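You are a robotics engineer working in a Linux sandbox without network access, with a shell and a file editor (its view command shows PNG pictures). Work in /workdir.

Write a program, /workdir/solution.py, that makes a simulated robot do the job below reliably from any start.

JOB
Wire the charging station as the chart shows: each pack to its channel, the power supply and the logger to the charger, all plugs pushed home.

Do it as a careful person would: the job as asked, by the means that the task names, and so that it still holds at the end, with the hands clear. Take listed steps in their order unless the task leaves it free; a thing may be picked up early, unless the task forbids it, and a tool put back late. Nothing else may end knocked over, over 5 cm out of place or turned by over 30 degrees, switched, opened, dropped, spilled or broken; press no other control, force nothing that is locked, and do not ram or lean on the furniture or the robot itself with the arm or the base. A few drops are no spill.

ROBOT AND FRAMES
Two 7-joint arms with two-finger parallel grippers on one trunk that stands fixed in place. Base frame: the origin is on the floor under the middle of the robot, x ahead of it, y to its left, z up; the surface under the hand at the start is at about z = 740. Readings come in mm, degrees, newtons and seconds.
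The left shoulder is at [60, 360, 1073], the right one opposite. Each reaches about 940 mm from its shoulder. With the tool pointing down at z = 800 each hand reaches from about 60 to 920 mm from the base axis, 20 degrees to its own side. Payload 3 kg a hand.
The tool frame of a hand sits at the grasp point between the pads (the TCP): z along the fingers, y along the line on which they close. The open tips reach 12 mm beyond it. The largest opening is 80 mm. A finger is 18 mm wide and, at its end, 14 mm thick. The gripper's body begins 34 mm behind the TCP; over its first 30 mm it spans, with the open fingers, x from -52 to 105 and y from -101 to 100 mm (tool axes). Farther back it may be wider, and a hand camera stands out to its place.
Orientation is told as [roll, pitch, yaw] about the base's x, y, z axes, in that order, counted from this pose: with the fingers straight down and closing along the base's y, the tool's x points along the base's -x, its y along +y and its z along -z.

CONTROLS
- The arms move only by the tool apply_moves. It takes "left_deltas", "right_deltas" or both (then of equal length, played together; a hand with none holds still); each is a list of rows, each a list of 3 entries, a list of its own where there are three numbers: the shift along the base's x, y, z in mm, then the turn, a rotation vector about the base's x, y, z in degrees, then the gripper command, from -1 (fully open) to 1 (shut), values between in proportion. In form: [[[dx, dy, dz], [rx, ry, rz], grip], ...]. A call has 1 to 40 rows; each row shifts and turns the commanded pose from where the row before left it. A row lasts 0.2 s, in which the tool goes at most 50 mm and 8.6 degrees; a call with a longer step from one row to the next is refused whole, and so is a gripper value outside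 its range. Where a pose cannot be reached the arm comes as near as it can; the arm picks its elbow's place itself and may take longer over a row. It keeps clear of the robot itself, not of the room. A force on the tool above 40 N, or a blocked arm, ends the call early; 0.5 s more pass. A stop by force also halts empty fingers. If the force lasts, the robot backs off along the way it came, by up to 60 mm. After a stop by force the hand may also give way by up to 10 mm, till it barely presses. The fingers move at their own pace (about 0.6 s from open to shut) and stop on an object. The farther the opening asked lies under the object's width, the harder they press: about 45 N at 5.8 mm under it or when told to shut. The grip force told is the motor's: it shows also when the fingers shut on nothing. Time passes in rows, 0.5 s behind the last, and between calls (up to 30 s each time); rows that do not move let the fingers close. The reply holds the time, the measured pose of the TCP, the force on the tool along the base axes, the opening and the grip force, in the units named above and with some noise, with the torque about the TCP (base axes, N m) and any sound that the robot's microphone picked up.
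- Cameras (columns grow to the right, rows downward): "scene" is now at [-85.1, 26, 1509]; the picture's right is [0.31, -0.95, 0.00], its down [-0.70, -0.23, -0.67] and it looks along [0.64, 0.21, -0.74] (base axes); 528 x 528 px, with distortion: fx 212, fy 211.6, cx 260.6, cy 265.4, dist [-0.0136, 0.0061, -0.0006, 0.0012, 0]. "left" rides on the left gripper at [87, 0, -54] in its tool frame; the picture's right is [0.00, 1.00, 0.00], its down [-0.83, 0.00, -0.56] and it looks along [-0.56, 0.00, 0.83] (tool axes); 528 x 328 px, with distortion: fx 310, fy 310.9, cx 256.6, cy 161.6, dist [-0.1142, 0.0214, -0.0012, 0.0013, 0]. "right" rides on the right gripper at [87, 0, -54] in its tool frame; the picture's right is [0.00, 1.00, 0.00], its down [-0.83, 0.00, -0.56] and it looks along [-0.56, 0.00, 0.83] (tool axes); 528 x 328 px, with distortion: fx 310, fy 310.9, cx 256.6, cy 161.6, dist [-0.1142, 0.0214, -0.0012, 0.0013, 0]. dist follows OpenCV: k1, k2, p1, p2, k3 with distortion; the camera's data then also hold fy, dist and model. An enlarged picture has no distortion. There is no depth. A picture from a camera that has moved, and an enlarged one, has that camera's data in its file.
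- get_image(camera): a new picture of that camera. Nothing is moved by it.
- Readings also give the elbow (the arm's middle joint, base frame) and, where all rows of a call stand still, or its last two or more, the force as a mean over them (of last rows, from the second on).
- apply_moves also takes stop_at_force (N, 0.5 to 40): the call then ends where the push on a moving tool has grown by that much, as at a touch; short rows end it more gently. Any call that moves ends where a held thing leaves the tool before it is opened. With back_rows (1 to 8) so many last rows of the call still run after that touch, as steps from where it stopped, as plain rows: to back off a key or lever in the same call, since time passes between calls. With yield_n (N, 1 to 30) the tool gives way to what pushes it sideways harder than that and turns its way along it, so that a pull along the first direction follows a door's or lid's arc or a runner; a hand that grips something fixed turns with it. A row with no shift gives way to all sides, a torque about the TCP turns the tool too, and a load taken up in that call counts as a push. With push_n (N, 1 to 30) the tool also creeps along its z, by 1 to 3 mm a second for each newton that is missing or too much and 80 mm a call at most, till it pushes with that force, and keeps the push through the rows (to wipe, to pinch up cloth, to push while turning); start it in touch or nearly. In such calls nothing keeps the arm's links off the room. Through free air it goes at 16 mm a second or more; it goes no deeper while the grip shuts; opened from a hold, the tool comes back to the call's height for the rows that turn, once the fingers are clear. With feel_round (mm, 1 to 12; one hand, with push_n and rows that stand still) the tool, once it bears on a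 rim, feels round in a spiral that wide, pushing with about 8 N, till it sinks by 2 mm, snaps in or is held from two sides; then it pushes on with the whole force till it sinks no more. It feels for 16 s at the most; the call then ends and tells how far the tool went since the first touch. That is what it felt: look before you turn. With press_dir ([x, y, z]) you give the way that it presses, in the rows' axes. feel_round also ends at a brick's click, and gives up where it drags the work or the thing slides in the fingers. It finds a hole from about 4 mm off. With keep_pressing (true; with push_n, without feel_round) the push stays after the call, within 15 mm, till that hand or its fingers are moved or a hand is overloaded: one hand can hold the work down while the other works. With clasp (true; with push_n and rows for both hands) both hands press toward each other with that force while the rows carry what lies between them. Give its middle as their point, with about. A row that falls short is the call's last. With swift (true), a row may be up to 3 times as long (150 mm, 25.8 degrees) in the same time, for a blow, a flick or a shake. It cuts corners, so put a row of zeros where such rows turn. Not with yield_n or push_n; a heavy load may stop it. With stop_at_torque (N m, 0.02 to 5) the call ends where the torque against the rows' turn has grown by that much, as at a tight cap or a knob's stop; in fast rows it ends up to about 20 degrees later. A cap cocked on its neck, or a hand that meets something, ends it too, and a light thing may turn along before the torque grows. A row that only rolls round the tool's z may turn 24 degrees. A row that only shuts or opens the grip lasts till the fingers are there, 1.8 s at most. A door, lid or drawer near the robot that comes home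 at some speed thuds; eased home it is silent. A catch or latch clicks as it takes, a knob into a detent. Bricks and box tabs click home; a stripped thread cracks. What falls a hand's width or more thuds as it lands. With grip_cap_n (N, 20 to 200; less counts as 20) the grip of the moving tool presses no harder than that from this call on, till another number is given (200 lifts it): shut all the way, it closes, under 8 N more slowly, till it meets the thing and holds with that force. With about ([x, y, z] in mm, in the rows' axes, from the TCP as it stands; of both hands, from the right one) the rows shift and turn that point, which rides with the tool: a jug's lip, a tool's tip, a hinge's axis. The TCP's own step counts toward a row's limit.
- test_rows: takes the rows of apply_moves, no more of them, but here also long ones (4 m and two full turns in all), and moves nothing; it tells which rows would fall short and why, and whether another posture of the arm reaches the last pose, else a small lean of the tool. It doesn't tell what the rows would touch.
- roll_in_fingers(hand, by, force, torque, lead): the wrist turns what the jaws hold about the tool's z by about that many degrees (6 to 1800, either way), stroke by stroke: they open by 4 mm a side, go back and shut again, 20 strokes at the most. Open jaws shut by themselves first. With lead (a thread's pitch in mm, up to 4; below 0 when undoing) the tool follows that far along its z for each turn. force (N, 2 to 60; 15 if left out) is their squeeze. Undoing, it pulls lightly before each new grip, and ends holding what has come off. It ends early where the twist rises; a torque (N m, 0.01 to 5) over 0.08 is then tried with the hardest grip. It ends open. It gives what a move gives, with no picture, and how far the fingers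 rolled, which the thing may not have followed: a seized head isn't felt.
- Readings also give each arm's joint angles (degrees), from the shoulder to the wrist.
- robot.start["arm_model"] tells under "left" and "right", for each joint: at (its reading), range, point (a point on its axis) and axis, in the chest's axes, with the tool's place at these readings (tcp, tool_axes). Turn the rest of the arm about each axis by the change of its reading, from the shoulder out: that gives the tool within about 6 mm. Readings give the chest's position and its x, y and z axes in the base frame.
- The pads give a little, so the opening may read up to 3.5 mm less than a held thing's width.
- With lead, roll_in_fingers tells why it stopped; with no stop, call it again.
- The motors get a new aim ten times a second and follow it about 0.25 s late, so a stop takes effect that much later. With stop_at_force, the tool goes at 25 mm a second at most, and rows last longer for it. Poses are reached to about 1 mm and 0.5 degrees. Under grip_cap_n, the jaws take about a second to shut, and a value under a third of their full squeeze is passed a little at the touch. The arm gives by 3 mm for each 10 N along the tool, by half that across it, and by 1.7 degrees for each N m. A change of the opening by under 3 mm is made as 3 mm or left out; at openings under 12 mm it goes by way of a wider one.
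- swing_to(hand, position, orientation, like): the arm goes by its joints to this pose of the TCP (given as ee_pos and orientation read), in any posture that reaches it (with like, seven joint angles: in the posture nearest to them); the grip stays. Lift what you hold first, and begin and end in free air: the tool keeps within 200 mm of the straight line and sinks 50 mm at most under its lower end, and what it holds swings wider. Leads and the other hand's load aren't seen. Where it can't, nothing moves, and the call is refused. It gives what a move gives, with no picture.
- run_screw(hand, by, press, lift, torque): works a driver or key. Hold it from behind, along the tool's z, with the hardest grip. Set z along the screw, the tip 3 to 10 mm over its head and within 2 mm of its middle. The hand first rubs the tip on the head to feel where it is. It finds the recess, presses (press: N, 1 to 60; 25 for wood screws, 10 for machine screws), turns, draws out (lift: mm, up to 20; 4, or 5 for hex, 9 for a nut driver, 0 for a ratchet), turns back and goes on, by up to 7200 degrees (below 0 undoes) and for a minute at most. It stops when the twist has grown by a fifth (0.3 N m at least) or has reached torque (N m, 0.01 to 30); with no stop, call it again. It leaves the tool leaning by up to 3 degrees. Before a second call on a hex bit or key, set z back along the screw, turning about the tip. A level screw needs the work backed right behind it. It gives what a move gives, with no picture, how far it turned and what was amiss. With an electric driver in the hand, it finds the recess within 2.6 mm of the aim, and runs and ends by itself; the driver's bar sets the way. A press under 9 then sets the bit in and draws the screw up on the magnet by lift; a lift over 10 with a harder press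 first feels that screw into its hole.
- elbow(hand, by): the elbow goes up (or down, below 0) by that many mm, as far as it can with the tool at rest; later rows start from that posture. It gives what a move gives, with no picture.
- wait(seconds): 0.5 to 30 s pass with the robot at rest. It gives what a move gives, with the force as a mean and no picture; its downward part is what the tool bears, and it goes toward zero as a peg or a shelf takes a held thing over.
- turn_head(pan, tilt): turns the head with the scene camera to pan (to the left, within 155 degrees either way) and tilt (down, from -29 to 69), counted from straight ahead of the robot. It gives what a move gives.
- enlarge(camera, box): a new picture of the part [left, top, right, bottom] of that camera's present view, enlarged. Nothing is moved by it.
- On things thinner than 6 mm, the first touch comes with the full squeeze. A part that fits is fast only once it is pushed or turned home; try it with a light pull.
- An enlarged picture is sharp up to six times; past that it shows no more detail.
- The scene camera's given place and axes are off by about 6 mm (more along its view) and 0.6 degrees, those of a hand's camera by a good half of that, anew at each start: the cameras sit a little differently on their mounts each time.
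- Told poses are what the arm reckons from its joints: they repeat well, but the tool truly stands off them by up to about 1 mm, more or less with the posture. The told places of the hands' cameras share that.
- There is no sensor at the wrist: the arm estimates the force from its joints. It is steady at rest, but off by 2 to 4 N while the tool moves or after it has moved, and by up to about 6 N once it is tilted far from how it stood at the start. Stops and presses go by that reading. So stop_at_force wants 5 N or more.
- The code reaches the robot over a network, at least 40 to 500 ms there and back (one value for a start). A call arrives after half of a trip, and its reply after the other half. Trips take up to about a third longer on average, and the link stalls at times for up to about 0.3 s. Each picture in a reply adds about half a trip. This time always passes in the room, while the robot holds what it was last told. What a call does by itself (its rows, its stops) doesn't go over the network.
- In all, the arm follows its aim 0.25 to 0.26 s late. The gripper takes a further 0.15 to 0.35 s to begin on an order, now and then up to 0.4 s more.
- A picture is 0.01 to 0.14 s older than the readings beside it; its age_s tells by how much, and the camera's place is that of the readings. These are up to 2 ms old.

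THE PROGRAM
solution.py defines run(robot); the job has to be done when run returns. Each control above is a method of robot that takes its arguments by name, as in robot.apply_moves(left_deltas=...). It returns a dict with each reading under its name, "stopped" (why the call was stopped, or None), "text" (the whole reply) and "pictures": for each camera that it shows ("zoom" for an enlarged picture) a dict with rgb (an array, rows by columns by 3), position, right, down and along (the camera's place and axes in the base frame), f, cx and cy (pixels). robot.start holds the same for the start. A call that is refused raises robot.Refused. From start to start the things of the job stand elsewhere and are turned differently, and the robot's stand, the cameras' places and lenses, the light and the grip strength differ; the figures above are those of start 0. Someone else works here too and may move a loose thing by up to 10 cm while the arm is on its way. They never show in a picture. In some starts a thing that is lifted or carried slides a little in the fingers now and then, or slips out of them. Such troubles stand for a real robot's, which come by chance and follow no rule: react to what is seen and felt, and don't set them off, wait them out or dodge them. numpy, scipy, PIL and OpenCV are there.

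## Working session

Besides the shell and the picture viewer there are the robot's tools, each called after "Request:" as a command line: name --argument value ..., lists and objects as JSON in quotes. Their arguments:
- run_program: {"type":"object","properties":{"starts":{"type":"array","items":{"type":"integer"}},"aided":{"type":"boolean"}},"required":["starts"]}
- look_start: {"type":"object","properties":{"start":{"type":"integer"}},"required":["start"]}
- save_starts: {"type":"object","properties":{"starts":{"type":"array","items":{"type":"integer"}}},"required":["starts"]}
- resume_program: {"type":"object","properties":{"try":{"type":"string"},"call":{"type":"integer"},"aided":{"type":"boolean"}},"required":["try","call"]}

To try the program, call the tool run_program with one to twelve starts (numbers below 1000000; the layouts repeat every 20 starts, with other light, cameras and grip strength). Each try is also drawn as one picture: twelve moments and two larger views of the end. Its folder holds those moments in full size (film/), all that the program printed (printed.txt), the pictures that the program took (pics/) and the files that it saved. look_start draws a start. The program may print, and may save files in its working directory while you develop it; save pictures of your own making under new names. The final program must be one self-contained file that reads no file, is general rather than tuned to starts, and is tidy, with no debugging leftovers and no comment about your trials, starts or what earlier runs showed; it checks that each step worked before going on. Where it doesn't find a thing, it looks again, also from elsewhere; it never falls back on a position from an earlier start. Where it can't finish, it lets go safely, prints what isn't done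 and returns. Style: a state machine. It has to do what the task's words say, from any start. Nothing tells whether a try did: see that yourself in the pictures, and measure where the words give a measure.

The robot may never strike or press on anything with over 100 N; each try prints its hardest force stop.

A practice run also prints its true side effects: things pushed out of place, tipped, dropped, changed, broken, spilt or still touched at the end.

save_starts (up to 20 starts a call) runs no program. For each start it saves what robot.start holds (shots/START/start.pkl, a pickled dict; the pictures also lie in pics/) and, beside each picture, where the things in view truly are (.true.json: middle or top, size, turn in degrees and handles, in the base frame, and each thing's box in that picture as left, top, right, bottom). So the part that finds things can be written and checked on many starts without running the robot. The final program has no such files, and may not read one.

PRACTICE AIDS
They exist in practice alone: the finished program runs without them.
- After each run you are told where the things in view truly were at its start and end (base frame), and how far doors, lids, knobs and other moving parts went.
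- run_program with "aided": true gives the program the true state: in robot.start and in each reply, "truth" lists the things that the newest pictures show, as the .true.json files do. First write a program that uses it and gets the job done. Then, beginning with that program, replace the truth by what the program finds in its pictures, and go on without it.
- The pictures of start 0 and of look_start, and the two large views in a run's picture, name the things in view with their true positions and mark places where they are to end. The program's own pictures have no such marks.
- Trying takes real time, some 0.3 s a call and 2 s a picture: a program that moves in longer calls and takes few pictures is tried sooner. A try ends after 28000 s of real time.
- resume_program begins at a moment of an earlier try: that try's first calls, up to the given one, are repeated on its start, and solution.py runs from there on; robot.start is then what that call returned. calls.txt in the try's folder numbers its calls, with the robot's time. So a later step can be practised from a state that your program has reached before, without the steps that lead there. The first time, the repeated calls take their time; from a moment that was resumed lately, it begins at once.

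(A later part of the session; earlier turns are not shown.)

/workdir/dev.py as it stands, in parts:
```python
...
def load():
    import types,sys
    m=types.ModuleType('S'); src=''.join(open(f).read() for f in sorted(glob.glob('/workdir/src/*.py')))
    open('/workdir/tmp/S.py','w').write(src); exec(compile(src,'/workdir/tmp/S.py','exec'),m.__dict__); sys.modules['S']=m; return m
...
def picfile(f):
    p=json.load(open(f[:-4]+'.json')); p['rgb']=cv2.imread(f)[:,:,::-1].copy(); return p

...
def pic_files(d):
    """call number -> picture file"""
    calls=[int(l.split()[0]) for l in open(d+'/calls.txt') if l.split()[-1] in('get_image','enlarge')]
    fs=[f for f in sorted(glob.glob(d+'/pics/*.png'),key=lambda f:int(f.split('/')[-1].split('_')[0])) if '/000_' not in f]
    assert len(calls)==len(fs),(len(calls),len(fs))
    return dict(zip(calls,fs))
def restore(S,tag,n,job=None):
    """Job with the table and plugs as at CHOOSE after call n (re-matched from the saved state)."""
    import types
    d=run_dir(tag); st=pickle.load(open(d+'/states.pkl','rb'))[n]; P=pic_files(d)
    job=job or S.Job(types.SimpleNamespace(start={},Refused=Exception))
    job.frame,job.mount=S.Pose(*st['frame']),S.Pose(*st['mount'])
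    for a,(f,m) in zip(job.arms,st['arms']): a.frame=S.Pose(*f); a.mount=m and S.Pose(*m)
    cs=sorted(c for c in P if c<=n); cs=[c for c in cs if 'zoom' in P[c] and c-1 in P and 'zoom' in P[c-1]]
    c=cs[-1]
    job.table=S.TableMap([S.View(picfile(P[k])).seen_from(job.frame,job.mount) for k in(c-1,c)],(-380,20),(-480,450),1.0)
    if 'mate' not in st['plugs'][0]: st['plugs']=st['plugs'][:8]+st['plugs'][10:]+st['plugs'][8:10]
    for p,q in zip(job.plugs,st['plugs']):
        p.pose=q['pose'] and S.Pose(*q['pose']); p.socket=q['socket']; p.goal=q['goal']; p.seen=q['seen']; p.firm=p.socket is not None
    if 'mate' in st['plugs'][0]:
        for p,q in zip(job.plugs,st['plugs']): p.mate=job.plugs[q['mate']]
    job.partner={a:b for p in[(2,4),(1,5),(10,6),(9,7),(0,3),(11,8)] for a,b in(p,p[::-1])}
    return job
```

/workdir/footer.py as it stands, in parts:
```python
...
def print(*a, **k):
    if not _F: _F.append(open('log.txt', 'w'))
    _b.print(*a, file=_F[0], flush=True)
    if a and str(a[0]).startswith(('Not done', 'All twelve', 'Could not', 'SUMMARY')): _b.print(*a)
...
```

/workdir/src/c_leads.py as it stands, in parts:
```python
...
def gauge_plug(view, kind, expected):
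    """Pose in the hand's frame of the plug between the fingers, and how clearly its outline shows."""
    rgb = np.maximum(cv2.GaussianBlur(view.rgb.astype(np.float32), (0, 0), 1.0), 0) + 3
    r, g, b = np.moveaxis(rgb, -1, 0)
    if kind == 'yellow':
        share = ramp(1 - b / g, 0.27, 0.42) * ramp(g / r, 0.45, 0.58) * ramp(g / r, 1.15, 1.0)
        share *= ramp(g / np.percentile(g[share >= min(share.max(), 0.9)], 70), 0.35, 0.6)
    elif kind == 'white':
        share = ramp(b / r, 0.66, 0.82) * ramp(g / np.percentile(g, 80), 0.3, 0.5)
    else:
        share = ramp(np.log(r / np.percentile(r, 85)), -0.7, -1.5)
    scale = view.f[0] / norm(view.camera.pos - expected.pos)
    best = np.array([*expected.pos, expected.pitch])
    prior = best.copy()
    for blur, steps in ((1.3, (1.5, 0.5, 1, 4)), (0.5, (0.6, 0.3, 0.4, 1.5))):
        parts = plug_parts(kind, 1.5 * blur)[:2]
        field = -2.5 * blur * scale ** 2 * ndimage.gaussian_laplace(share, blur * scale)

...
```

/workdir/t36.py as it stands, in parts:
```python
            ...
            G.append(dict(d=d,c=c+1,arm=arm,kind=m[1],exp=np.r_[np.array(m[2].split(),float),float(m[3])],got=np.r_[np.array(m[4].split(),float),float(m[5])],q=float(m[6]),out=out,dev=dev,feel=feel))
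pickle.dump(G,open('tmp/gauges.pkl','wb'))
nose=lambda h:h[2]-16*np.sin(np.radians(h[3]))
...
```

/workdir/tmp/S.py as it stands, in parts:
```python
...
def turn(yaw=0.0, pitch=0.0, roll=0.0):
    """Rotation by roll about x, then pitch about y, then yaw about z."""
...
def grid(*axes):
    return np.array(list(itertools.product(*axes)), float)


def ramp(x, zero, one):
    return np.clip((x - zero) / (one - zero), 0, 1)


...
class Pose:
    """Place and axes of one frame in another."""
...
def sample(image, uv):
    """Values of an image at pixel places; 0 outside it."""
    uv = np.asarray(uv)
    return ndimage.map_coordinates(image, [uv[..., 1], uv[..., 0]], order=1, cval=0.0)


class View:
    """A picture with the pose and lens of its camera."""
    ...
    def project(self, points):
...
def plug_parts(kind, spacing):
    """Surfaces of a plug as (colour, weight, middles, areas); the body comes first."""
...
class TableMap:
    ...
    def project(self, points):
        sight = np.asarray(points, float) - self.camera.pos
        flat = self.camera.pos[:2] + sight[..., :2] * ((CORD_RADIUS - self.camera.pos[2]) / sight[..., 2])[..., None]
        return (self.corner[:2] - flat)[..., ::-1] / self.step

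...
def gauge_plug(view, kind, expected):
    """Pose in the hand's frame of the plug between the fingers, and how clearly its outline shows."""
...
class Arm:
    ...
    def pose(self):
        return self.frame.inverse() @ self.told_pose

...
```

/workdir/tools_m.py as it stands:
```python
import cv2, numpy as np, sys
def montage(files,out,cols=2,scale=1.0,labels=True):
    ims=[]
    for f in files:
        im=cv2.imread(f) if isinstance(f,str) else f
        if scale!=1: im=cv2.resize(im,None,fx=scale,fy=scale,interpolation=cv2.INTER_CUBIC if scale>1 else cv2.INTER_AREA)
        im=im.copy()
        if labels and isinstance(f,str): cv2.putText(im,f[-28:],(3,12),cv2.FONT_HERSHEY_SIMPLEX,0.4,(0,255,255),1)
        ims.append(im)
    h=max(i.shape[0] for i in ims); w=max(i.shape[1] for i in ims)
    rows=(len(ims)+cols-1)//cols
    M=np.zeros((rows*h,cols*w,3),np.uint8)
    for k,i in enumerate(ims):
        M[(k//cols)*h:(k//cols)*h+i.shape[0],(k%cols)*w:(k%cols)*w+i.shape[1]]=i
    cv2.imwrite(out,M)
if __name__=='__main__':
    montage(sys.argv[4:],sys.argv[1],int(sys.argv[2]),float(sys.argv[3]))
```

```bash
cd /workdir && grep -l gauge_plug t*.py; cat src/f_robot.py; sed -n 110,200p src/a_geometry.py
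```

```text
t10.py
t5.py
# --------------------------------------------------------------------------
# The robot
# --------------------------------------------------------------------------
class Setback(Exception):
    """A step did not work out."""


class Link:
    """The robot, with its latest readings and the sounds that it has heard."""

    def __init__(self, robot):
        self.robot, self.readings, self.sounds = robot, robot.start, []

    def call(self, control, **arguments):
        try:
            reply = getattr(self.robot, control)(**arguments)
        except self.robot.Refused as refusal:
            raise Setback(f'{control} was refused: {refusal}')
        if 'left_ee_pos' in reply:
            self.readings = reply
        self.sounds += [line for line in reply['text'].splitlines() if line.startswith('heard')]
        return reply

    def heard(self, sound):
        """How often this sound was heard since it was last asked for."""
        count = sum(line.count(sound) for line in self.sounds)
        self.sounds = [line.replace(sound, '') for line in self.sounds]
        return count

    def picture(self, camera, box=None):
        reply = self.call('enlarge', camera=camera, box=box) if box else self.call('get_image', camera=camera)
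        return View(reply['pictures']['zoom' if box else camera])


class Arm:
    """One arm with its hand and camera. Poses are those of the hand in the station's frame."""

    def __init__(self, link, side):
        self.link, self.side = link, side
        self.frame = BASE                           # the station as this arm reckons it
        self.mount = None                           # correction of its camera's place
        self.opening = 80.0
        self.start_posture = list(self.reading('joint angles'))

    def reading(self, name):
        return self.link.readings[f'{self.side}_{name}']

    @property
    def told_pose(self):
        return Pose(self.reading('ee_pos'), turn(*self.reading('orientation')[::-1]))

    @property
    def pose(self):
        return self.frame.inverse() @ self.told_pose

    def reach(self, pose):
        """How far this pose lies within the arm's outer and inner limits."""
        told = self.frame @ pose
        wrist = told([0, 0, 207]) - SHOULDER[self.side]
        along = wrist @ told.axes
        return min(719.4 - np.hypot(along[2], norm(along[:2]) - 88), norm(wrist[:2]) - 300)

    def within_reach(self, pose):
        """The pose, drawn back from the station where it would stretch the arm straight."""
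        return max((pose.shifted([-back, 0, 0]) for back in range(0, 121, 10)), key=lambda near: min(self.reach(near), 15))

    def rows(self, poses, step):
        rows, now, grip = [], self.told_pose, float(np.clip(1 - self.opening / 40, -1, 1))
        for pose in poses:
            goal = self.frame @ pose
            shift = goal.pos - now.pos
            spin = Rotation.from_matrix(goal.axes @ now.axes.T).as_rotvec(degrees=True)
            count = int(max(norm(shift) / step, norm(spin) / 7.5)) + 1
            rows += [[(shift / count).tolist(), (spin / count).tolist(), grip]] * count
            now = goal
        return rows + [[[0, 0, 0], [0, 0, 0], grip]]

    def play(self, rows, **options):
        """Run rows; returns whether they were stopped."""
        for first in range(0, len(rows), 40):
            if self.link.call('apply_moves', **{f'{self.side}_deltas': rows[first:first + 40]}, **options)['stopped']:
                return True
        return False

    def move(self, *poses, step=45.0, **options):
        """Go through the poses and make sure that the last one is reached."""
        self.play(self.rows(poses, step), **options)
        miss = poses[-1].inverse() @ self.pose
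        if norm(miss.pos) > 4 or Rotation.from_matrix(miss.axes).magnitude() > 0.06:
            raise Setback(f'the {self.side} hand did not get there')

    def feel(self, *poses, force, step=5.0):
        """Go through the poses until the hand touches something; returns whether it did."""
        return self.play(self.rows(poses, step), stop_at_force=force)

    def grip(self, opening):
        """Open or shut the fingers; returns the width that they come to."""
        self.opening = opening
        self.play(self.rows([], 1) * 2)
        return self.reading('width')

    def look(self, box=None):
        return self.link.picture(self.side, box).seen_from(self.frame, self.mount)

    def above(self, z):
        pose = self.pose
        return pose.shifted([0, 0, max(z - pose.pos[2], 0)])

    def parking(self):
        return self.frame.inverse() @ Pose(PARKING[self.side], np.eye(3))

    @property
    def parked(self):
        return norm(self.told_pose.pos - PARKING[self.side]) < 15

    def park(self):
        """Get out of the head camera's sight. The hand opens and rises over the sockets, so that cords slip off it."""
        x, y, z = self.pose.pos
        if z < CARRY_Z - 10:
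            self.play(self.rows([self.above(CARRY_Z - 6)], 20))
        if z < CLEAR_Z - 10:
            self.opening = max(self.opening, 50)
            rise = [Pose([max(x, SLACK_X), y, height], turn(self.pose.yaw)) for height in (max(z, 90), CLEAR_Z)]
            self.play(self.rows([self.within_reach(pose) for pose in rise], 20))
        if not self.parked:
            self.play(self.rows([self.above(CLEAR_Z), self.parking()], 45))
        if not self.parked and self.pose.pos[2] > CLEAR_Z - 40:
            self.link.call('swing_to', hand=self.side, position=list(PARKING[self.side]), orientation=[0, 0, 0],
                           like=self.start_posture)
        if not self.parked:
            self.move(self.parking())
        if self.reading('elbow')[2] < LOW_ELBOW:
            self.link.call('elbow', hand=self.side, by=240)



    def __matmul__(self, other):
        return Pose(self(other.pos), self.axes @ other.axes)

    def inverse(self):
        return Pose(-self.pos @ self.axes, self.axes.T)

    def shifted(self, shift):
        return Pose(self.pos + shift, self.axes)

    @property
    def yaw(self):
        return np.degrees(np.arctan2(self.axes[1, 0], self.axes[0, 0]))

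    @property
    def pitch(self):
        return -np.degrees(np.arcsin(np.clip(self.axes[2, 0], -1, 1)))


BASE = Pose([0, 0, 0], np.eye(3))


def small_pose(x):
    return Pose(x[:3], Rotation.from_rotvec(np.radians(x[3:6])).as_matrix())


def level_pose(x):
    return Pose(x[:3], turn(x[3]))


def socket_place(k):
    return np.array([0.0, SOCKET_Y[k], SOCKET_Z])


def seated_pose(k):
    return Pose(socket_place(k) - [PLUG_SIZE[SOCKET_KIND[k]][1], 0, 0], np.eye(3))


def sample(image, uv):
    """Values of an image at pixel places; 0 outside it."""
    uv = np.asarray(uv)
    return ndimage.map_coordinates(image, [uv[..., 1], uv[..., 0]], order=1, cval=0.0)


class View:
    """A picture with the pose and lens of its camera."""

    def __init__(self, picture):
        self.rgb = picture['rgb']
        u, _, vt = np.linalg.svd(np.array([picture[k] for k in ('right', 'down', 'along')], float).T)
        self.camera = Pose(picture['position'], u @ vt)
        self.f = np.array([picture['f'], picture.get('fy', picture['f'])], float)
        self.centre = np.array([picture['cx'], picture['cy']], float)
        self.dist = picture.get('dist', [0.0] * 5)

    def seen_from(self, frame, mount=None):
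        """The same view told in another frame, with a correction of the camera's mount."""
        view = copy.copy(self)
        view.camera = frame.inverse() @ (self.camera @ mount if mount else self.camera)
        return view

    def project(self, points):
        c = (np.asarray(points, float) - self.camera.pos) @ self.camera.axes
        depth = np.maximum(c[..., 2], 1e-3)
        x, y = np.clip(c[..., 0] / depth, -3, 3), np.clip(c[..., 1] / depth, -3, 3)
        k1, k2, p1, p2, k3 = self.dist
        r = x * x + y * y
        gain = 1 + r * (k1 + r * (k2 + r * k3))
        return self.centre + self.f * np.stack([x * gain + 2 * p1 * x * y + p2 * (r + 2 * x * x),
                                                y * gain + p1 * (r + 2 * y * y) + 2 * p2 * x * y], -1)

    def margin(self, points):
        """Pixels from the picture's border, below 0 outside it."""
        uv = self.project(points)
        return np.minimum(uv, np.array(self.rgb.shape[1::-1]) - 1 - uv).min(-1)

    def colours(self, points):
        uv = self.project(points).astype(np.float32)
        return cv2.remap(self.rgb, uv[..., 0], uv[..., 1], cv2.INTER_CUBIC).astype(np.float32)

    def box(self, points):
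        uv = self.project(points)
        size = self.rgb.shape[1::-1]
        return [int(x) for x in (*np.clip(uv.min(0), 0, size), *np.clip(uv.max(0) + 1, 0, size))]

    def box_round(self, point, radius):
        half = radius * self.f[0] / ((point - self.camera.pos) @ self.camera.axes[:, 2])
        uv, size = self.project(point), self.rgb.shape[1::-1]
        return [int(x) for x in (*np.clip(uv - half, 0, size), *np.clip(uv + half, 0, size))]
```

```bash
cd /workdir && cat t10.py; cat runs/028_start98/pics/000_right.json; echo; cat runs/028_start99/pics/000_right.json; head -c 600 runs/028_start98/calls.txt; head -8 runs/028_start98/log.txt
```

```text
from dev import *
import re,sys
from tools_m import montage
S=load()
ims=[];n=0
for d in sorted(glob.glob('runs/012_start*')):
    L=open(d+'/log.txt').read().split('\n')
    G=[];mount={};hand='l'
    for l in L:
        m=re.match(r'   c\d+ t\S+ ([lr]) ',l)
        if m: hand=m[1]
        m=re.search(r'mount \[(.*?)\] \[(.*?)\] pads 4',l)
        if m: mount[hand]=S.small_pose(np.r_[np.array(m[1].split(),float),np.array(m[2].split(),float)/10])
        m=re.match(r'    gauge (\w+) exp \[(.*?)\] (\S+) got \[(.*?)\] (\S+) q (\S+)(.*)',l)
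        if m: G.append((m,mount[hand]))
    F=[f for f in sorted(glob.glob(d+'/pics/*_zoom.png'),key=lambda f:int(f.split('/')[-1].split('_')[0])) if abs(json.load(open(f[:-4]+'.json'))['cx']-264)<60 and json.load(open(f[:-4]+'.json'))['position'][2]<1000 and json.load(open(f[:-4]+'.json'))['f']>700]
    assert len(F)==len(G),(len(F),len(G))
    ref=picfile(d+'/pics/000_left.png')
    for f,(m,mt) in zip(F,G):
        if m[1]!='yellow': continue
        v=S.View(picfile(f)); a=np.radians(34.0)
        v.camera=S.Pose([-87,0,54],np.array([[0,1,0],[np.cos(a),0,np.sin(a)],[np.sin(a),0,-np.cos(a)]]).T)@mt
        p,q=S.gauge_plug(v,'yellow',S.Pose(np.array(m[2].split(),float),S.turn(0,float(m[3]))))
        print(n,f[9:],'old',m[4],m[5],m[6],m[7],'| new',p.pos,'%.1f q %.1f'%(p.pitch,q))
        im=np.ascontiguousarray(np.clip(v.rgb*1.3,0,255).astype(np.uint8))
        for c,w,mm,aa in S.plug_parts('yellow',0.5)[:2]: cv2.polylines(im,[cv2.convexHull(np.round(v.project(p(mm))).astype(np.int32))],True,(0,255,255),1)
        cv2.putText(im,str(n),(110,20),0,0.7,(255,255,255),2); ims.append(im[:,100:-100,::-1]); n+=1
montage(ims,'tmp/m.png',9,0.75)
{"position": [470.3, -95.1, 1129.2], "right": [0.0006, 1.0, 0.0012], "down": [0.8254, -0.0012, 0.5645], "along": [0.5645, 0.0007, -0.8254], "f": 310.0, "cx": 256.6, "cy": 161.6, "fy": 310.9, "dist": [-0.1142, 0.0214, -0.0012, 0.0013, 0], "model": "radial", "age_s": 0.11}
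{"position": [551.9, -137.5, 1070.4], "right": [-0.0011, 1.0, -0.0002], "down": [0.826, 0.0011, 0.5636], "along": [0.5636, 0.0004, -0.8261], "f": 310.0, "cx": 256.6, "cy": 161.6, "fy": 310.9, "dist": [-0.1142, 0.0214, -0.0012, 0.0013, 0], "model": "radial", "age_s": 0.032}1 2.4 s apply_moves
2 5.5 s apply_moves
3 5.8 s get_image
4 6.6 s enlarge
5 7.0 s enlarge
6 7.7 s enlarge
7 8.2 s enlarge
8 10.8 s apply_moves
9 12.0 s apply_moves
10 12.3 s enlarge
11 14.2 s apply_moves
12 15.4 s apply_moves
13 15.7 s enlarge
14 17.5 s apply_moves
15 18.8 s apply_moves
16 19.1 s enlarge
17 20.9 s apply_moves
18 21.3 s get_image
19 22.9 s apply_moves
20 23.2 s get_image
21 25.3 s apply_moves
22 25.6 s get_image
23 27.6 s apply_moves
24 27.9 s get_image
25 30.0 s apply_moves
26 30.2 s get_image
27 33.6 s apply_moves
28 38.1 s apply_moves
29 41.0 s apply_moves
30 42.2 s apply_moFIND_STATION @c0
   c1 t2.4 l n8 [ 459.7  570.4 1029.6] y-0 p-0.0 w 79.9 F [0.9, 0.1, -1.0] J -10 -14 -17 140 -5 54 -24   
   c2 t5.5 r n10 [ 439.4 -421.1 1030. ] y0 p-0.0 w 79.9 F [1.3, 0.2, 0.1] J 24 -30 -33 151 -19 57 6   
    fit_station from [694. 119. 740.] to [690.9 121.8 740.2] -0.05 mount [0.  0.5 0.6] [-1.  -0.2  0.2] pads 0 sightings [0, 1, 2, 3, 4, 5, 4, 5, 6, 7, 8, 9, 10, 11]
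READ_CHART @c5
The chart gives channels 1 to 4 to: purple, orange, blue, green
CALIBRATE @c7
   c8 t10.8 l n8 [-199.4  229.7   75.3] y-0 p-0.0 w 64.1 F [-0.8, 0.0, -0.7] J 4 12 -2 150 2 18 -0   
```

```bash
cd /workdir && cat > t37.py <<'EOF'
# re-gauge saved pictures: t37.py kind [show indices]
from dev import *
import sys
from tools_m import montage
S=load()
G=[g for g in pickle.load(open('tmp/gauges.pkl','rb')) if g['kind']==sys.argv[1]]
cache={}
def view(g):
    d=g['d']
    if d not in cache:
        try: cache[d]=pic_files(d),list(pickle.load(open(d+'/states.pkl','rb')).values())[-1]['arms']
        except Exception: cache[d]=None
    if not cache[d] or g['c'] not in cache[d][0]: return None
    v=S.View(picfile(cache[d][0][g['c']])); a=np.radians(34.33); m=cache[d][1][g['arm']=='r'][1]
    if m is None: return None
    v.camera=S.Pose([-87,0,54],np.array([[0,1,0],[np.cos(a),0,np.sin(a)],[np.sin(a),0,-np.cos(a)]]).T)@S.Pose(*m); return v
nose=lambda h:h[2]-16*np.sin(np.radians(h[3]))
if __name__=='__main__':
    rows=[];ims=[]
    for g in G:
        v=view(g)
        if v is None: continue
        p,q=S.gauge_plug(v,g['kind'],S.Pose(g['exp'][:3],S.turn(0,g['exp'][3]))); h=np.r_[p.pos,p.pitch]
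        dn=nose(h)-nose(g['got']); rows.append((dn,h[3]-g['got'][3],q,g['q'],nose(h)-nose(g['exp']),g['out']=='ok'))
        if abs(dn)>1.0 or g['out']=='miss' or abs(h[3]-g['got'][3])>3:
            print(len(ims),g['d'][5:],g['c'],g['out'],'exp',g['exp'],'old',g['got'],g['q'],'new',h,'%.0f dnose %.1f'%(q,dn),g['dev'])
            im=np.ascontiguousarray(np.clip(v.rgb*1.4,0,255).astype(np.uint8))
            for pose,col in((S.Pose(g['got'][:3],S.turn(0,g['got'][3])),(255,0,255)),(p,(0,255,255))):
                for c,w,mm,aa in S.plug_parts(g['kind'],0.5)[:1]: cv2.polylines(im,[cv2.convexHull(np.round(v.project(pose(mm))).astype(np.int32))],True,col,1)
            cv2.putText(im,str(len(ims)),(110,20),0,0.7,(255,255,255),2); ims.append(im[:,100:-100,::-1])
    r=np.array(rows); ok=r[r[:,5]>0]
    print(len(r),'ok: change of nose',np.percentile(ok[:,0],[1,10,50,90,99]),'pitch',np.percentile(ok[:,1],[1,10,50,90,99]),'q',np.percentile(ok[:,2],[0,1,10,50]),'old q',np.percentile(ok[:,3],[0,1,10,50]),'vs expected',np.percentile(ok[:,4],[1,10,50,90,99]))
    if ims: montage(ims[:24],'tmp/m.png',6,0.85)
EOF
cat > t38.py <<'EOF'
import sys; sys.argv=['x','white']
from t37 import *
R=[]
for g in G:
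    v=view(g)
    if v is None: continue
    rgb=cv2.GaussianBlur(v.rgb.astype(np.float32),(0,0),1.0)+3; r,gg,b=np.moveaxis(rgb,-1,0); bl=b/r
    h=g['got'] if g['out']=='ok' else g['exp']; p=S.Pose(h[:3],S.turn(0,h[3]))
    at=lambda pts:S.sample(bl,v.project(p(pts)))
    top=at(S.grid(range(-14,4,2),range(-5,6,2),[6])); rear=at(S.grid([-17.5],(-7,-6,6,7),range(-4,5,2))); gap=at(S.grid(range(22,32,2),range(-5,6,2),[6]))
    bg=np.percentile(bl[:60],[50,85])
    R.append((np.median(top),np.percentile(top,10),np.median(rear),np.median(gap),*bg))
    if R[-1][3]>0.66: print(g['d'],g['c'],g['out'],np.array(R[-1]))
R=np.array(R); print('top, top low, rear, gap, bg50, bg85'); print(np.percentile(R,[0,5,25,50,75,95,100],axis=0))
print('relative to top'); print(np.percentile(R/R[:,:1],[0,5,25,50,75,95,100],axis=0))
print('relative to bg'); print(np.percentile(R/R[:,4:5],[0,5,25,50,75,95,100],axis=0))
EOF
python3 t38.py
```

```text
runs/016_start54 44 ok [0.92 0.87 0.96 0.71 0.64 0.67]
runs/016_start54 76 ok [0.99 0.96 0.94 0.7  0.64 0.67]
runs/016_start56 314 ok [0.9  0.89 0.88 0.66 0.61 0.62]
runs/016_start57 112 ok [0.88 0.87 0.87 0.67 0.61 0.62]
runs/016_start57 128 ok [0.99 0.95 0.96 0.71 0.67 0.92]
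runs/016_start59 150 ok [0.84 0.82 0.77 0.67 0.59 0.61]
runs/016_start59 166 ok [0.97 0.94 0.94 0.71 0.62 0.66]
runs/016_start60 227 ok [0.88 0.83 0.86 0.67 0.6  0.64]
runs/016_start60 375 ok [0.88 0.85 0.87 0.67 0.6  0.64]
runs/016_start69 244 ok [0.94 0.92 0.9  0.69 0.64 0.66]
runs/016_start69 260 ok [1.02 1.   0.96 0.69 0.64 0.68]
runs/017_start62 161 ok [0.87 0.86 0.89 0.71 0.55 0.64]
runs/017_start64 66 ok [0.91 0.89 0.85 0.68 0.6  0.66]
runs/017_start65 50 ok [0.9  0.88 0.91 0.67 0.61 0.63]
runs/017_start66 276 ok [0.84 0.83 0.78 0.67 0.56 0.58]
runs/017_start70 180 ok [0.89 0.87 0.83 0.69 0.6  0.62]
runs/017_start71 97 ok [0.86 0.85 0.93 0.66 0.63 0.69]
runs/017_start72 235 ok [0.95 0.91 0.95 0.66 0.68 0.84]
runs/017_start72 270 ok [0.97 0.96 0.93 0.77 0.72 0.76]
runs/020_start78 67 ok [0.8  0.79 0.76 0.79 0.53 0.57]
runs/020_start79 153 ok [0.88 0.87 0.79 0.74 0.56 0.64]
runs/020_start81 110 ok [0.85 0.83 0.85 0.86 0.51 0.6 ]
runs/020_start86 263 laydown [1.08 0.9  0.98 0.71 0.7  0.74]
runs/020_start86 281 laydown [1.06 0.91 0.92 0.73 0.71 0.74]
runs/020_start86 757 laydown [1.09 0.96 0.93 0.73 0.7  0.74]
runs/020_start86 1284 laydown [1.09 0.99 1.03 0.74 0.68 0.74]
runs/023_start86 212 laydown [1.11 1.09 1.06 0.72 0.7  0.73]
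runs/023_start86 227 ok [1.1  1.08 1.04 0.72 0.7  0.73]
runs/023_start86 559 ok [1.11 1.07 1.06 0.7  0.69 0.72]
runs/023_start87 155 ok [0.94 0.92 0.91 0.66 0.58 0.91]
runs/024_start87 215 ok [0.95 0.92 0.89 0.67 0.58 0.83]
runs/026_start107 174 ok [1.04 0.99 1.   0.71 0.67 0.81]
runs/026_start107 192 ok [0.93 0.9  0.89 0.67 0.61 0.65]
runs/026_start84 89 ok [0.94 0.92 0.9  0.67 0.66 0.68]
runs/026_start89 220 ok [1.03 1.   1.01 0.73 0.7  0.86]
runs/026_start89 237 laydown [0.92 0.91 0.94 0.9  0.61 0.68]
runs/026_start90 215 ok [0.91 0.88 0.83 0.84 0.6  0.62]
runs/026_start92 289 ok [0.81 0.78 0.78 0.79 0.54 0.59]
runs/026_start94 108 ok [0.9  0.87 0.86 0.87 0.54 0.61]
runs/027_start107 174 ok [1.02 1.   1.01 0.71 0.68 0.92]
runs/027_start107 192 ok [0.93 0.91 0.89 0.84 0.61 0.64]
runs/027_start27 249 ok [0.96 0.93 0.93 0.66 0.59 0.63]
runs/027_start81 102 ok [0.88 0.85 0.84 0.71 0.51 0.61]
runs/027_start89 260 ok [1.03 1.01 1.01 0.7  0.69 0.71]
runs/027_start89 276 ok [0.95 0.9  0.92 0.73 0.61 0.68]
runs/027_start90 231 ok [0.91 0.86 0.87 0.89 0.61 0.63]
runs/028_start103 215 ok [0.88 0.83 0.86 0.81 0.57 0.65]
runs/028_start103 357 ok [0.91 0.89 0.85 0.69 0.61 0.63]
runs/028_start109 220 ok [1.02 1.   1.03 0.76 0.7  0.72]
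runs/028_start127 192 ok [0.89 0.86 0.88 0.67 0.59 0.64]
runs/028_start98 73 miss [0.99 0.96 0.86 0.76 0.63 0.67]
runs/028_start98 117 laydown [1.05 0.99 0.87 0.76 0.62 0.66]
runs/028_start98 133 laydown [1.06 1.   0.87 0.76 0.62 0.67]
runs/028_start98 284 ok [0.98 0.96 0.85 0.8  0.63 0.78]
runs/028_start99 149 ok [0.89 0.87 0.83 0.76 0.57 0.6 ]
runs/028_start99 165 ok [0.88 0.85 0.8  0.73 0.53 0.59]
top, top low, rear, gap, bg50, bg85
[[0.61 0.57 0.66 0.   0.44 0.49]
 [0.8  0.78 0.77 0.22 0.49 0.54]
 [0.86 0.83 0.81 0.59 0.54 0.59]
 [0.9  0.86 0.86 0.63 0.57 0.62]
 [0.94 0.91 0.9  0.67 0.61 0.68]
 [1.05 1.   1.   0.79 0.69 0.81]
 [1.11 1.09 1.06 0.9  0.72 0.93]]
relative to top
[[1.   0.8  0.8  0.   0.52 0.61]
 [1.   0.91 0.88 0.24 0.58 0.63]
 [1.   0.96 0.93 0.67 0.61 0.67]
 [1.   0.97 0.96 0.69 0.64 0.69]
 [1.   0.98 0.98 0.74 0.66 0.72]
 [1.   0.99 1.02 0.92 0.69 0.89]
 [1.   0.99 1.37 1.02 0.82 1.16]]
relative to bg
[[1.22 1.15 1.29 0.   1.   1.01]
 [1.45 1.35 1.37 0.39 1.   1.03]
 [1.51 1.46 1.45 1.05 1.   1.05]
 [1.56 1.52 1.51 1.1  1.   1.07]
 [1.63 1.58 1.56 1.14 1.   1.13]
 [1.72 1.65 1.63 1.38 1.   1.4 ]
 [1.93 1.8  1.78 1.67 1.   1.56]]
```

```bash
cd /workdir && python3 - <<'EOF'
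p='src/c_leads.py'; s=open(p).read()
s=s.replace('''        share = ramp(b / r, 0.66, 0.82) * ramp(g / np.percentile(g, 80), 0.3, 0.5)
''','''        wood = np.median((b / r)[:len(rgb) // 6])
        share = ramp(b / r / wood, 1.2, 1.42) * ramp(g / np.percentile(g, 80), 0.3, 0.5)
''')
open(p,'w').write(s)
EOF
time python3 t37.py white | cut -c1-200
```

```text
0 016_start54 44 ok exp [  5.5   0.  -10.5  15. ] old [ 4.7 -0.3 -9.2 15.6] 65.6 new [  4.3    0.88 -10.55  16.25] 66 dnose -1.5 [0.2 0.3 0.7]
1 016_start56 31 ok exp [  2.9   0.  -14.9  21. ] old [  3.3  -0.1 -14.2  21.2] 75.1 new [  2.3  -0.5 -15.2  21.5] 68 dnose -1.1 [1.  0.4 0.7]
2 016_start57 128 ok exp [  5.3  -0.  -11.   15. ] old [ 3.3 -0.1 -9.7 15.2] 68.4 new [  4.32   0.07 -10.7   15.25] 65 dnose -1.0 [-0.1  0.2  0.7]
3 016_start58 46 ok exp [  5.3  -0.  -11.2  15. ] old [  6.9  -0.  -10.6  14.9] 50.9 new [ 3.95 -1.   -9.55 14.87] 66 dnose 1.1 [2.5 0.6 0.2]
4 016_start58 78 ok exp [  3.1   0.  -14.2  21. ] old [  4.2   0.1 -14.9  16.5] 57.2 new [  2.65  -0.2  -12.9   16.25] 76 dnose 2.1 [ 3.2 -0.4 -0.8]
5 016_start60 227 ok exp [  5.4   0.  -10.6  15. ] old [ 5.4 -0.1 -9.7 15.2] 65.5 new [  4.65  -0.05 -10.7   15.25] 59 dnose -1.0 [0.8 0.5 0.6]
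6 016_start69 244 ok exp [  8.3   0.  -11.5  15. ] old [  7.6  -0.2 -10.6  15.2] 65.8 new [  8.83   1.2  -12.1   15.25] 59 dnose -1.5 [1.  0.2 0.5]
7 017_start66 404 ok exp [  5.5  -0.  -10.3  15. ] old [  7.3  -0.5 -11.7  14.6] 55.1 new [  5.95   0.3  -10.5   14.25] 70 dnose 1.3 [ 1.9 -0.5 -0.7]
8 017_start66 576 laydown exp [ 9.1  0.  -8.6 15. ] old [  4.9  -1.  -12.7   2.1] 49.2 new [  1.15   0.33 -10.15   3.87] 64 dnose 2.1 None
9 017_start66 591 ok exp [  5.3   0.  -10.1  15.1] old [  5.8  -0.4 -13.4  21.1] 52.7 new [  4.47   0.3  -11.85  20.73] 70 dnose 1.6 [ 1.5 -0.3 -0.6]
10 017_start71 97 ok exp [  3.9   0.  -12.3  21. ] old [  3.4   0.  -11.8  21.5] 70.3 new [  4.87   0.95 -12.8   21.87] 59 dnose -1.1 [0.5 0.  0.3]
11 017_start72 235 ok exp [  4.6   0.  -13.9  15. ] old [  6.1   0.6 -13.5  14.5] 73.4 new [  7.3    0.17 -14.95  14.88] 57 dnose -1.6 [-0.6  0.4  0.1]
12 017_start72 270 ok exp [  5.4   0.  -10.6  15. ] old [ 5.5 -0.7 -9.5 14. ] 54.9 new [  7.27   0.88 -11.1   14.88] 46 dnose -1.8 [-0.8 -0.3  1. ]
13 020_start74 82 ok exp [  5.2  -0.  -11.6  15. ] old [  6.1  -0.  -11.   15.2] 72.0 new [ 4.38  0.55 -9.9  14.87] 74 dnose 1.2 [ 1.5 -0.1  0.4]
14 020_start75 221 ok exp [  8.    0.  -12.2  15.2] old [ 12.3  -0.1 -18.5  22.1] 65.2 new [ 11.53  -0.15 -17.6   21.7 ] 77 dnose 1.0 [ 2.7 -0.3 -0. ]
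15 020_start78 83 ok exp [  5.4   0.  -10.6  15. ] old [  6.4  -0.3 -10.6  14.6] 56.5 new [ 4.2  -0.12 -9.05 14.62] 68 dnose 1.5 [ 2.2 -0.7 -0.3]
16 020_start86 232 ok exp [  5.2   0.  -11.6  15. ] old [ 4.6  0.1 -9.9 14.9] 67.6 new [  4.83  -0.67 -10.85  15.12] 65 dnose -1.0 [0.2 0.3 0.9]
17 020_start86 1284 laydown exp [  5.6   0.  -10.1  15. ] old [  5.6  -0.2 -11.9  -0.9] 15.6 new [ 0.27  0.15 -8.45 -1.25] 20 dnose 3.5 None
18 020_start87 101 ok exp [ 5.7  0.  -9.7 15. ] old [ 4.7 -0.4 -9.9 14.2] 69.0 new [ 1.05  0.42 -5.1  13.87] 64 dnose 4.9 [-0.6 -0.2 -0.4]
19 023_start70 193 ok exp [  5.3   0.  -11.2  15. ] old [  5.4  -0.2 -10.8  16.5] 67.7 new [ 4.77 -0.7  -9.7  16.5 ] 69 dnose 1.1 [ 1.3 -0.6 -0.2]
20 023_start86 196 ok exp [  5.4   0.  -10.8  15. ] old [  5.3   0.1 -10.5  14.6] 69.8 new [  5.55  -0.68 -11.65  14.87] 67 dnose -1.2 [-0.8  0.2  0.5]
21 023_start87 172 ok exp [  5.4   0.  -10.8  15. ] old [  5.3   0.  -10.5  15.6] 69.3 new [ 1.58  0.7  -5.35 15.25] 65 dnose 5.2 [0.7 0.2 0.1]
22 024_start47 108 ok exp [  7.1   0.  -12.3  21. ] old [  7.4   0.1 -11.9  19.9] 67.7 new [  6.12   0.5  -10.85  19.62] 73 dnose 1.1 [1.6 0.3 0.1]
23 024_start87 231 ok exp [  5.5   0.  -10.4  15. ] old [ 5.5  0.1 -9.7 13.6] 68.7 new [ 1.68  0.88 -5.   13.25] 64 dnose 4.8 [-0.   0.2  0.1]
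24 026_start84 89 ok exp [  5.4   0.  -10.7  15. ] old [  4.8   0.4 -10.   14.2] 66.5 new [  6.6   -1.25 -11.1   14.25] 57 dnose -1.1 [-0.7  0.7  0.1]
25 026_start85 75 ok exp [  3.4   0.  -13.6  21. ] old [  4.9   0.  -13.9  20.2] 49.4 new [  3.33   0.88 -12.5   20.25] 73 dnose 1.4 [ 2.5  0.1 -0.2]
26 026_start88 279 ok exp [  5.4   0.  -10.8  15. ] old [  5.1   0.1 -11.2  18.2] 45.0 new [ 2.7  -0.75 -9.95 17.88] 70 dnose 1.3 [ 1.7 -0.2 -0.3]
27 026_start89 220 ok exp [  4.6   0.  -13.8  15. ] old [  2.7   0.3 -12.7  14.6] 67.6 new [  3.1    0.45 -14.4   14.87] 70 dnose -1.8 [0.4 1.1 1.8]
28 026_start90 215 ok exp [  8.3   0.  -11.4  15. ] old [ 10.6  -0.1 -11.5  14.9] 69.4 new [  9.72  -0.75 -12.6   14.87] 60 dnose -1.1 [1.6 0.6 0.2]
29 027_start47 158 ok exp [  7.    0.  -12.4  21. ] old [  7.8  -0.2 -12.1  21. ] 45.3 new [  6.17   0.42 -10.85  20.25] 65 dnose 1.4 [ 1.4 -0.5 -0.2]
30 027_start81 102 ok exp [  5.5  -0.  -10.4  15. ] old [  5.5   0.1 -10.9  14.5] 63.7 new [ 3.48 -0.12 -9.55 14.5 ] 68 dnose 1.3 [ 1.6  0.3 -0.5]
31 027_start87 89 ok exp [  5.5   0.  -10.2  15. ] old [  4.6  -0.2 -10.2  14.2] 67.4 new [ 0.7   0.58 -5.35 14.  ] 63 dnose 4.9 [-0.6 -0.1 -0.3]
32 027_start89 260 ok exp [  8.2   0.  -11.9  15. ] old [  6.6  -0.5 -10.5  15. ] 63.9 new [  7.22   0.25 -12.35  14.87] 64 dnose -1.8 [-0.4  0.3  0.7]
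33 027_start90 231 ok exp [  5.5   0.  -10.5  15. ] old [ 4.9 -0.3 -9.2 13.3] 70.3 new [  3.85  -0.75 -10.5   13.25] 66 dnose -1.3 [ 0.5 -0.1  0.6]
34 027_start93 139 ok exp [  5.6   0.  -10.2  15. ] old [  7.4  -0.5 -11.   13.2] 72.0 new [ 6.12  0.42 -9.9  12.87] 72 dnose 1.2 [ 1.1 -0.4 -0.3]
35 028_start102 154 ok exp [  5.3   0.  -11.   15. ] old [  6.8   0.2 -11.4  15.1] 46.4 new [ 4.25 -0.12 -9.95 14.87] 72 dnose 1.5 [ 2.6 -0.6  0.1]
36 028_start109 220 ok exp [  9.    0.  -13.5   9.1] old [  8.6   0.1 -20.   19.8] 64.8 new [ 10.72   1.12 -22.65  19.98] 73 dnose -2.7 [-1.2  0.6  0.6]
37 028_start115 231 ok exp [  5.3  -0.  -11.1  15. ] old [  5.8   0.  -13.   14.2] 60.3 new [  3.35   0.3  -11.2   13.87] 74 dnose 1.9 [ 2.3 -0.5 -0.6]
38 028_start96 87 ok exp [  5.6   0.  -10.1  15. ] old [  4.9  -0.1 -10.3  15.2] 69.1 new [ 4.92 -0.12 -9.3  14.87] 73 dnose 1.1 [ 1.  -0.1 -0.5]
39 028_start98 73 miss exp [  5.5   0.  -10.4  15. ] old [ 4.5  0.  -7.2  8.9] 53.1 new [  4.83   0.75 -11.05  14.87] 48 dnose -5.5 [-1.7  0.   4.9]
40 028_start98 80 miss exp [ 4.5  0.  -7.2  8.9] old [ 4.4 -0.1 -6.5  7.1] 55.3 new [  4.35   0.95 -10.9   14.9 ] 49 dnose -6.5 [-2.3 -0.3  6.3]
41 028_start98 117 laydown exp [  5.4   0.  -10.7  15. ] old [ 2.4  0.4 -6.1 15.2] 57.3 new [ 1.58  0.95 -8.95 20.88] 50 dnose -4.4 None
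42 028_start98 133 laydown exp [  5.4   0.  -10.7  15. ] old [ 2.1  0.  -5.2 15.5] 57.8 new [ 1.13  0.83 -8.2  21.25] 52 dnose -4.5 None
43 028_start98 284 ok exp [  4.7   0.  -13.3  15. ] old [  3.4   0.3 -12.4  15.6] 59.2 new [  3.73   0.88 -14.25  14.87] 53 dnose -1.7 [0.8 0.3 0.4]
165 ok: change of nose [-1.83 -1.01  0.14  1.17  4.9 ] pitch [-0.69 -0.39 -0.03  0.3   0.65] q [46.26 52.68 59.79 69.25] old q [16.2  42.46 53.78 67.6 ] vs expected [-6.52 -3.13 -0.02  1.44  5.25]
real	1m16.853s
user	1m4.175s
sys	0m12.755s
```

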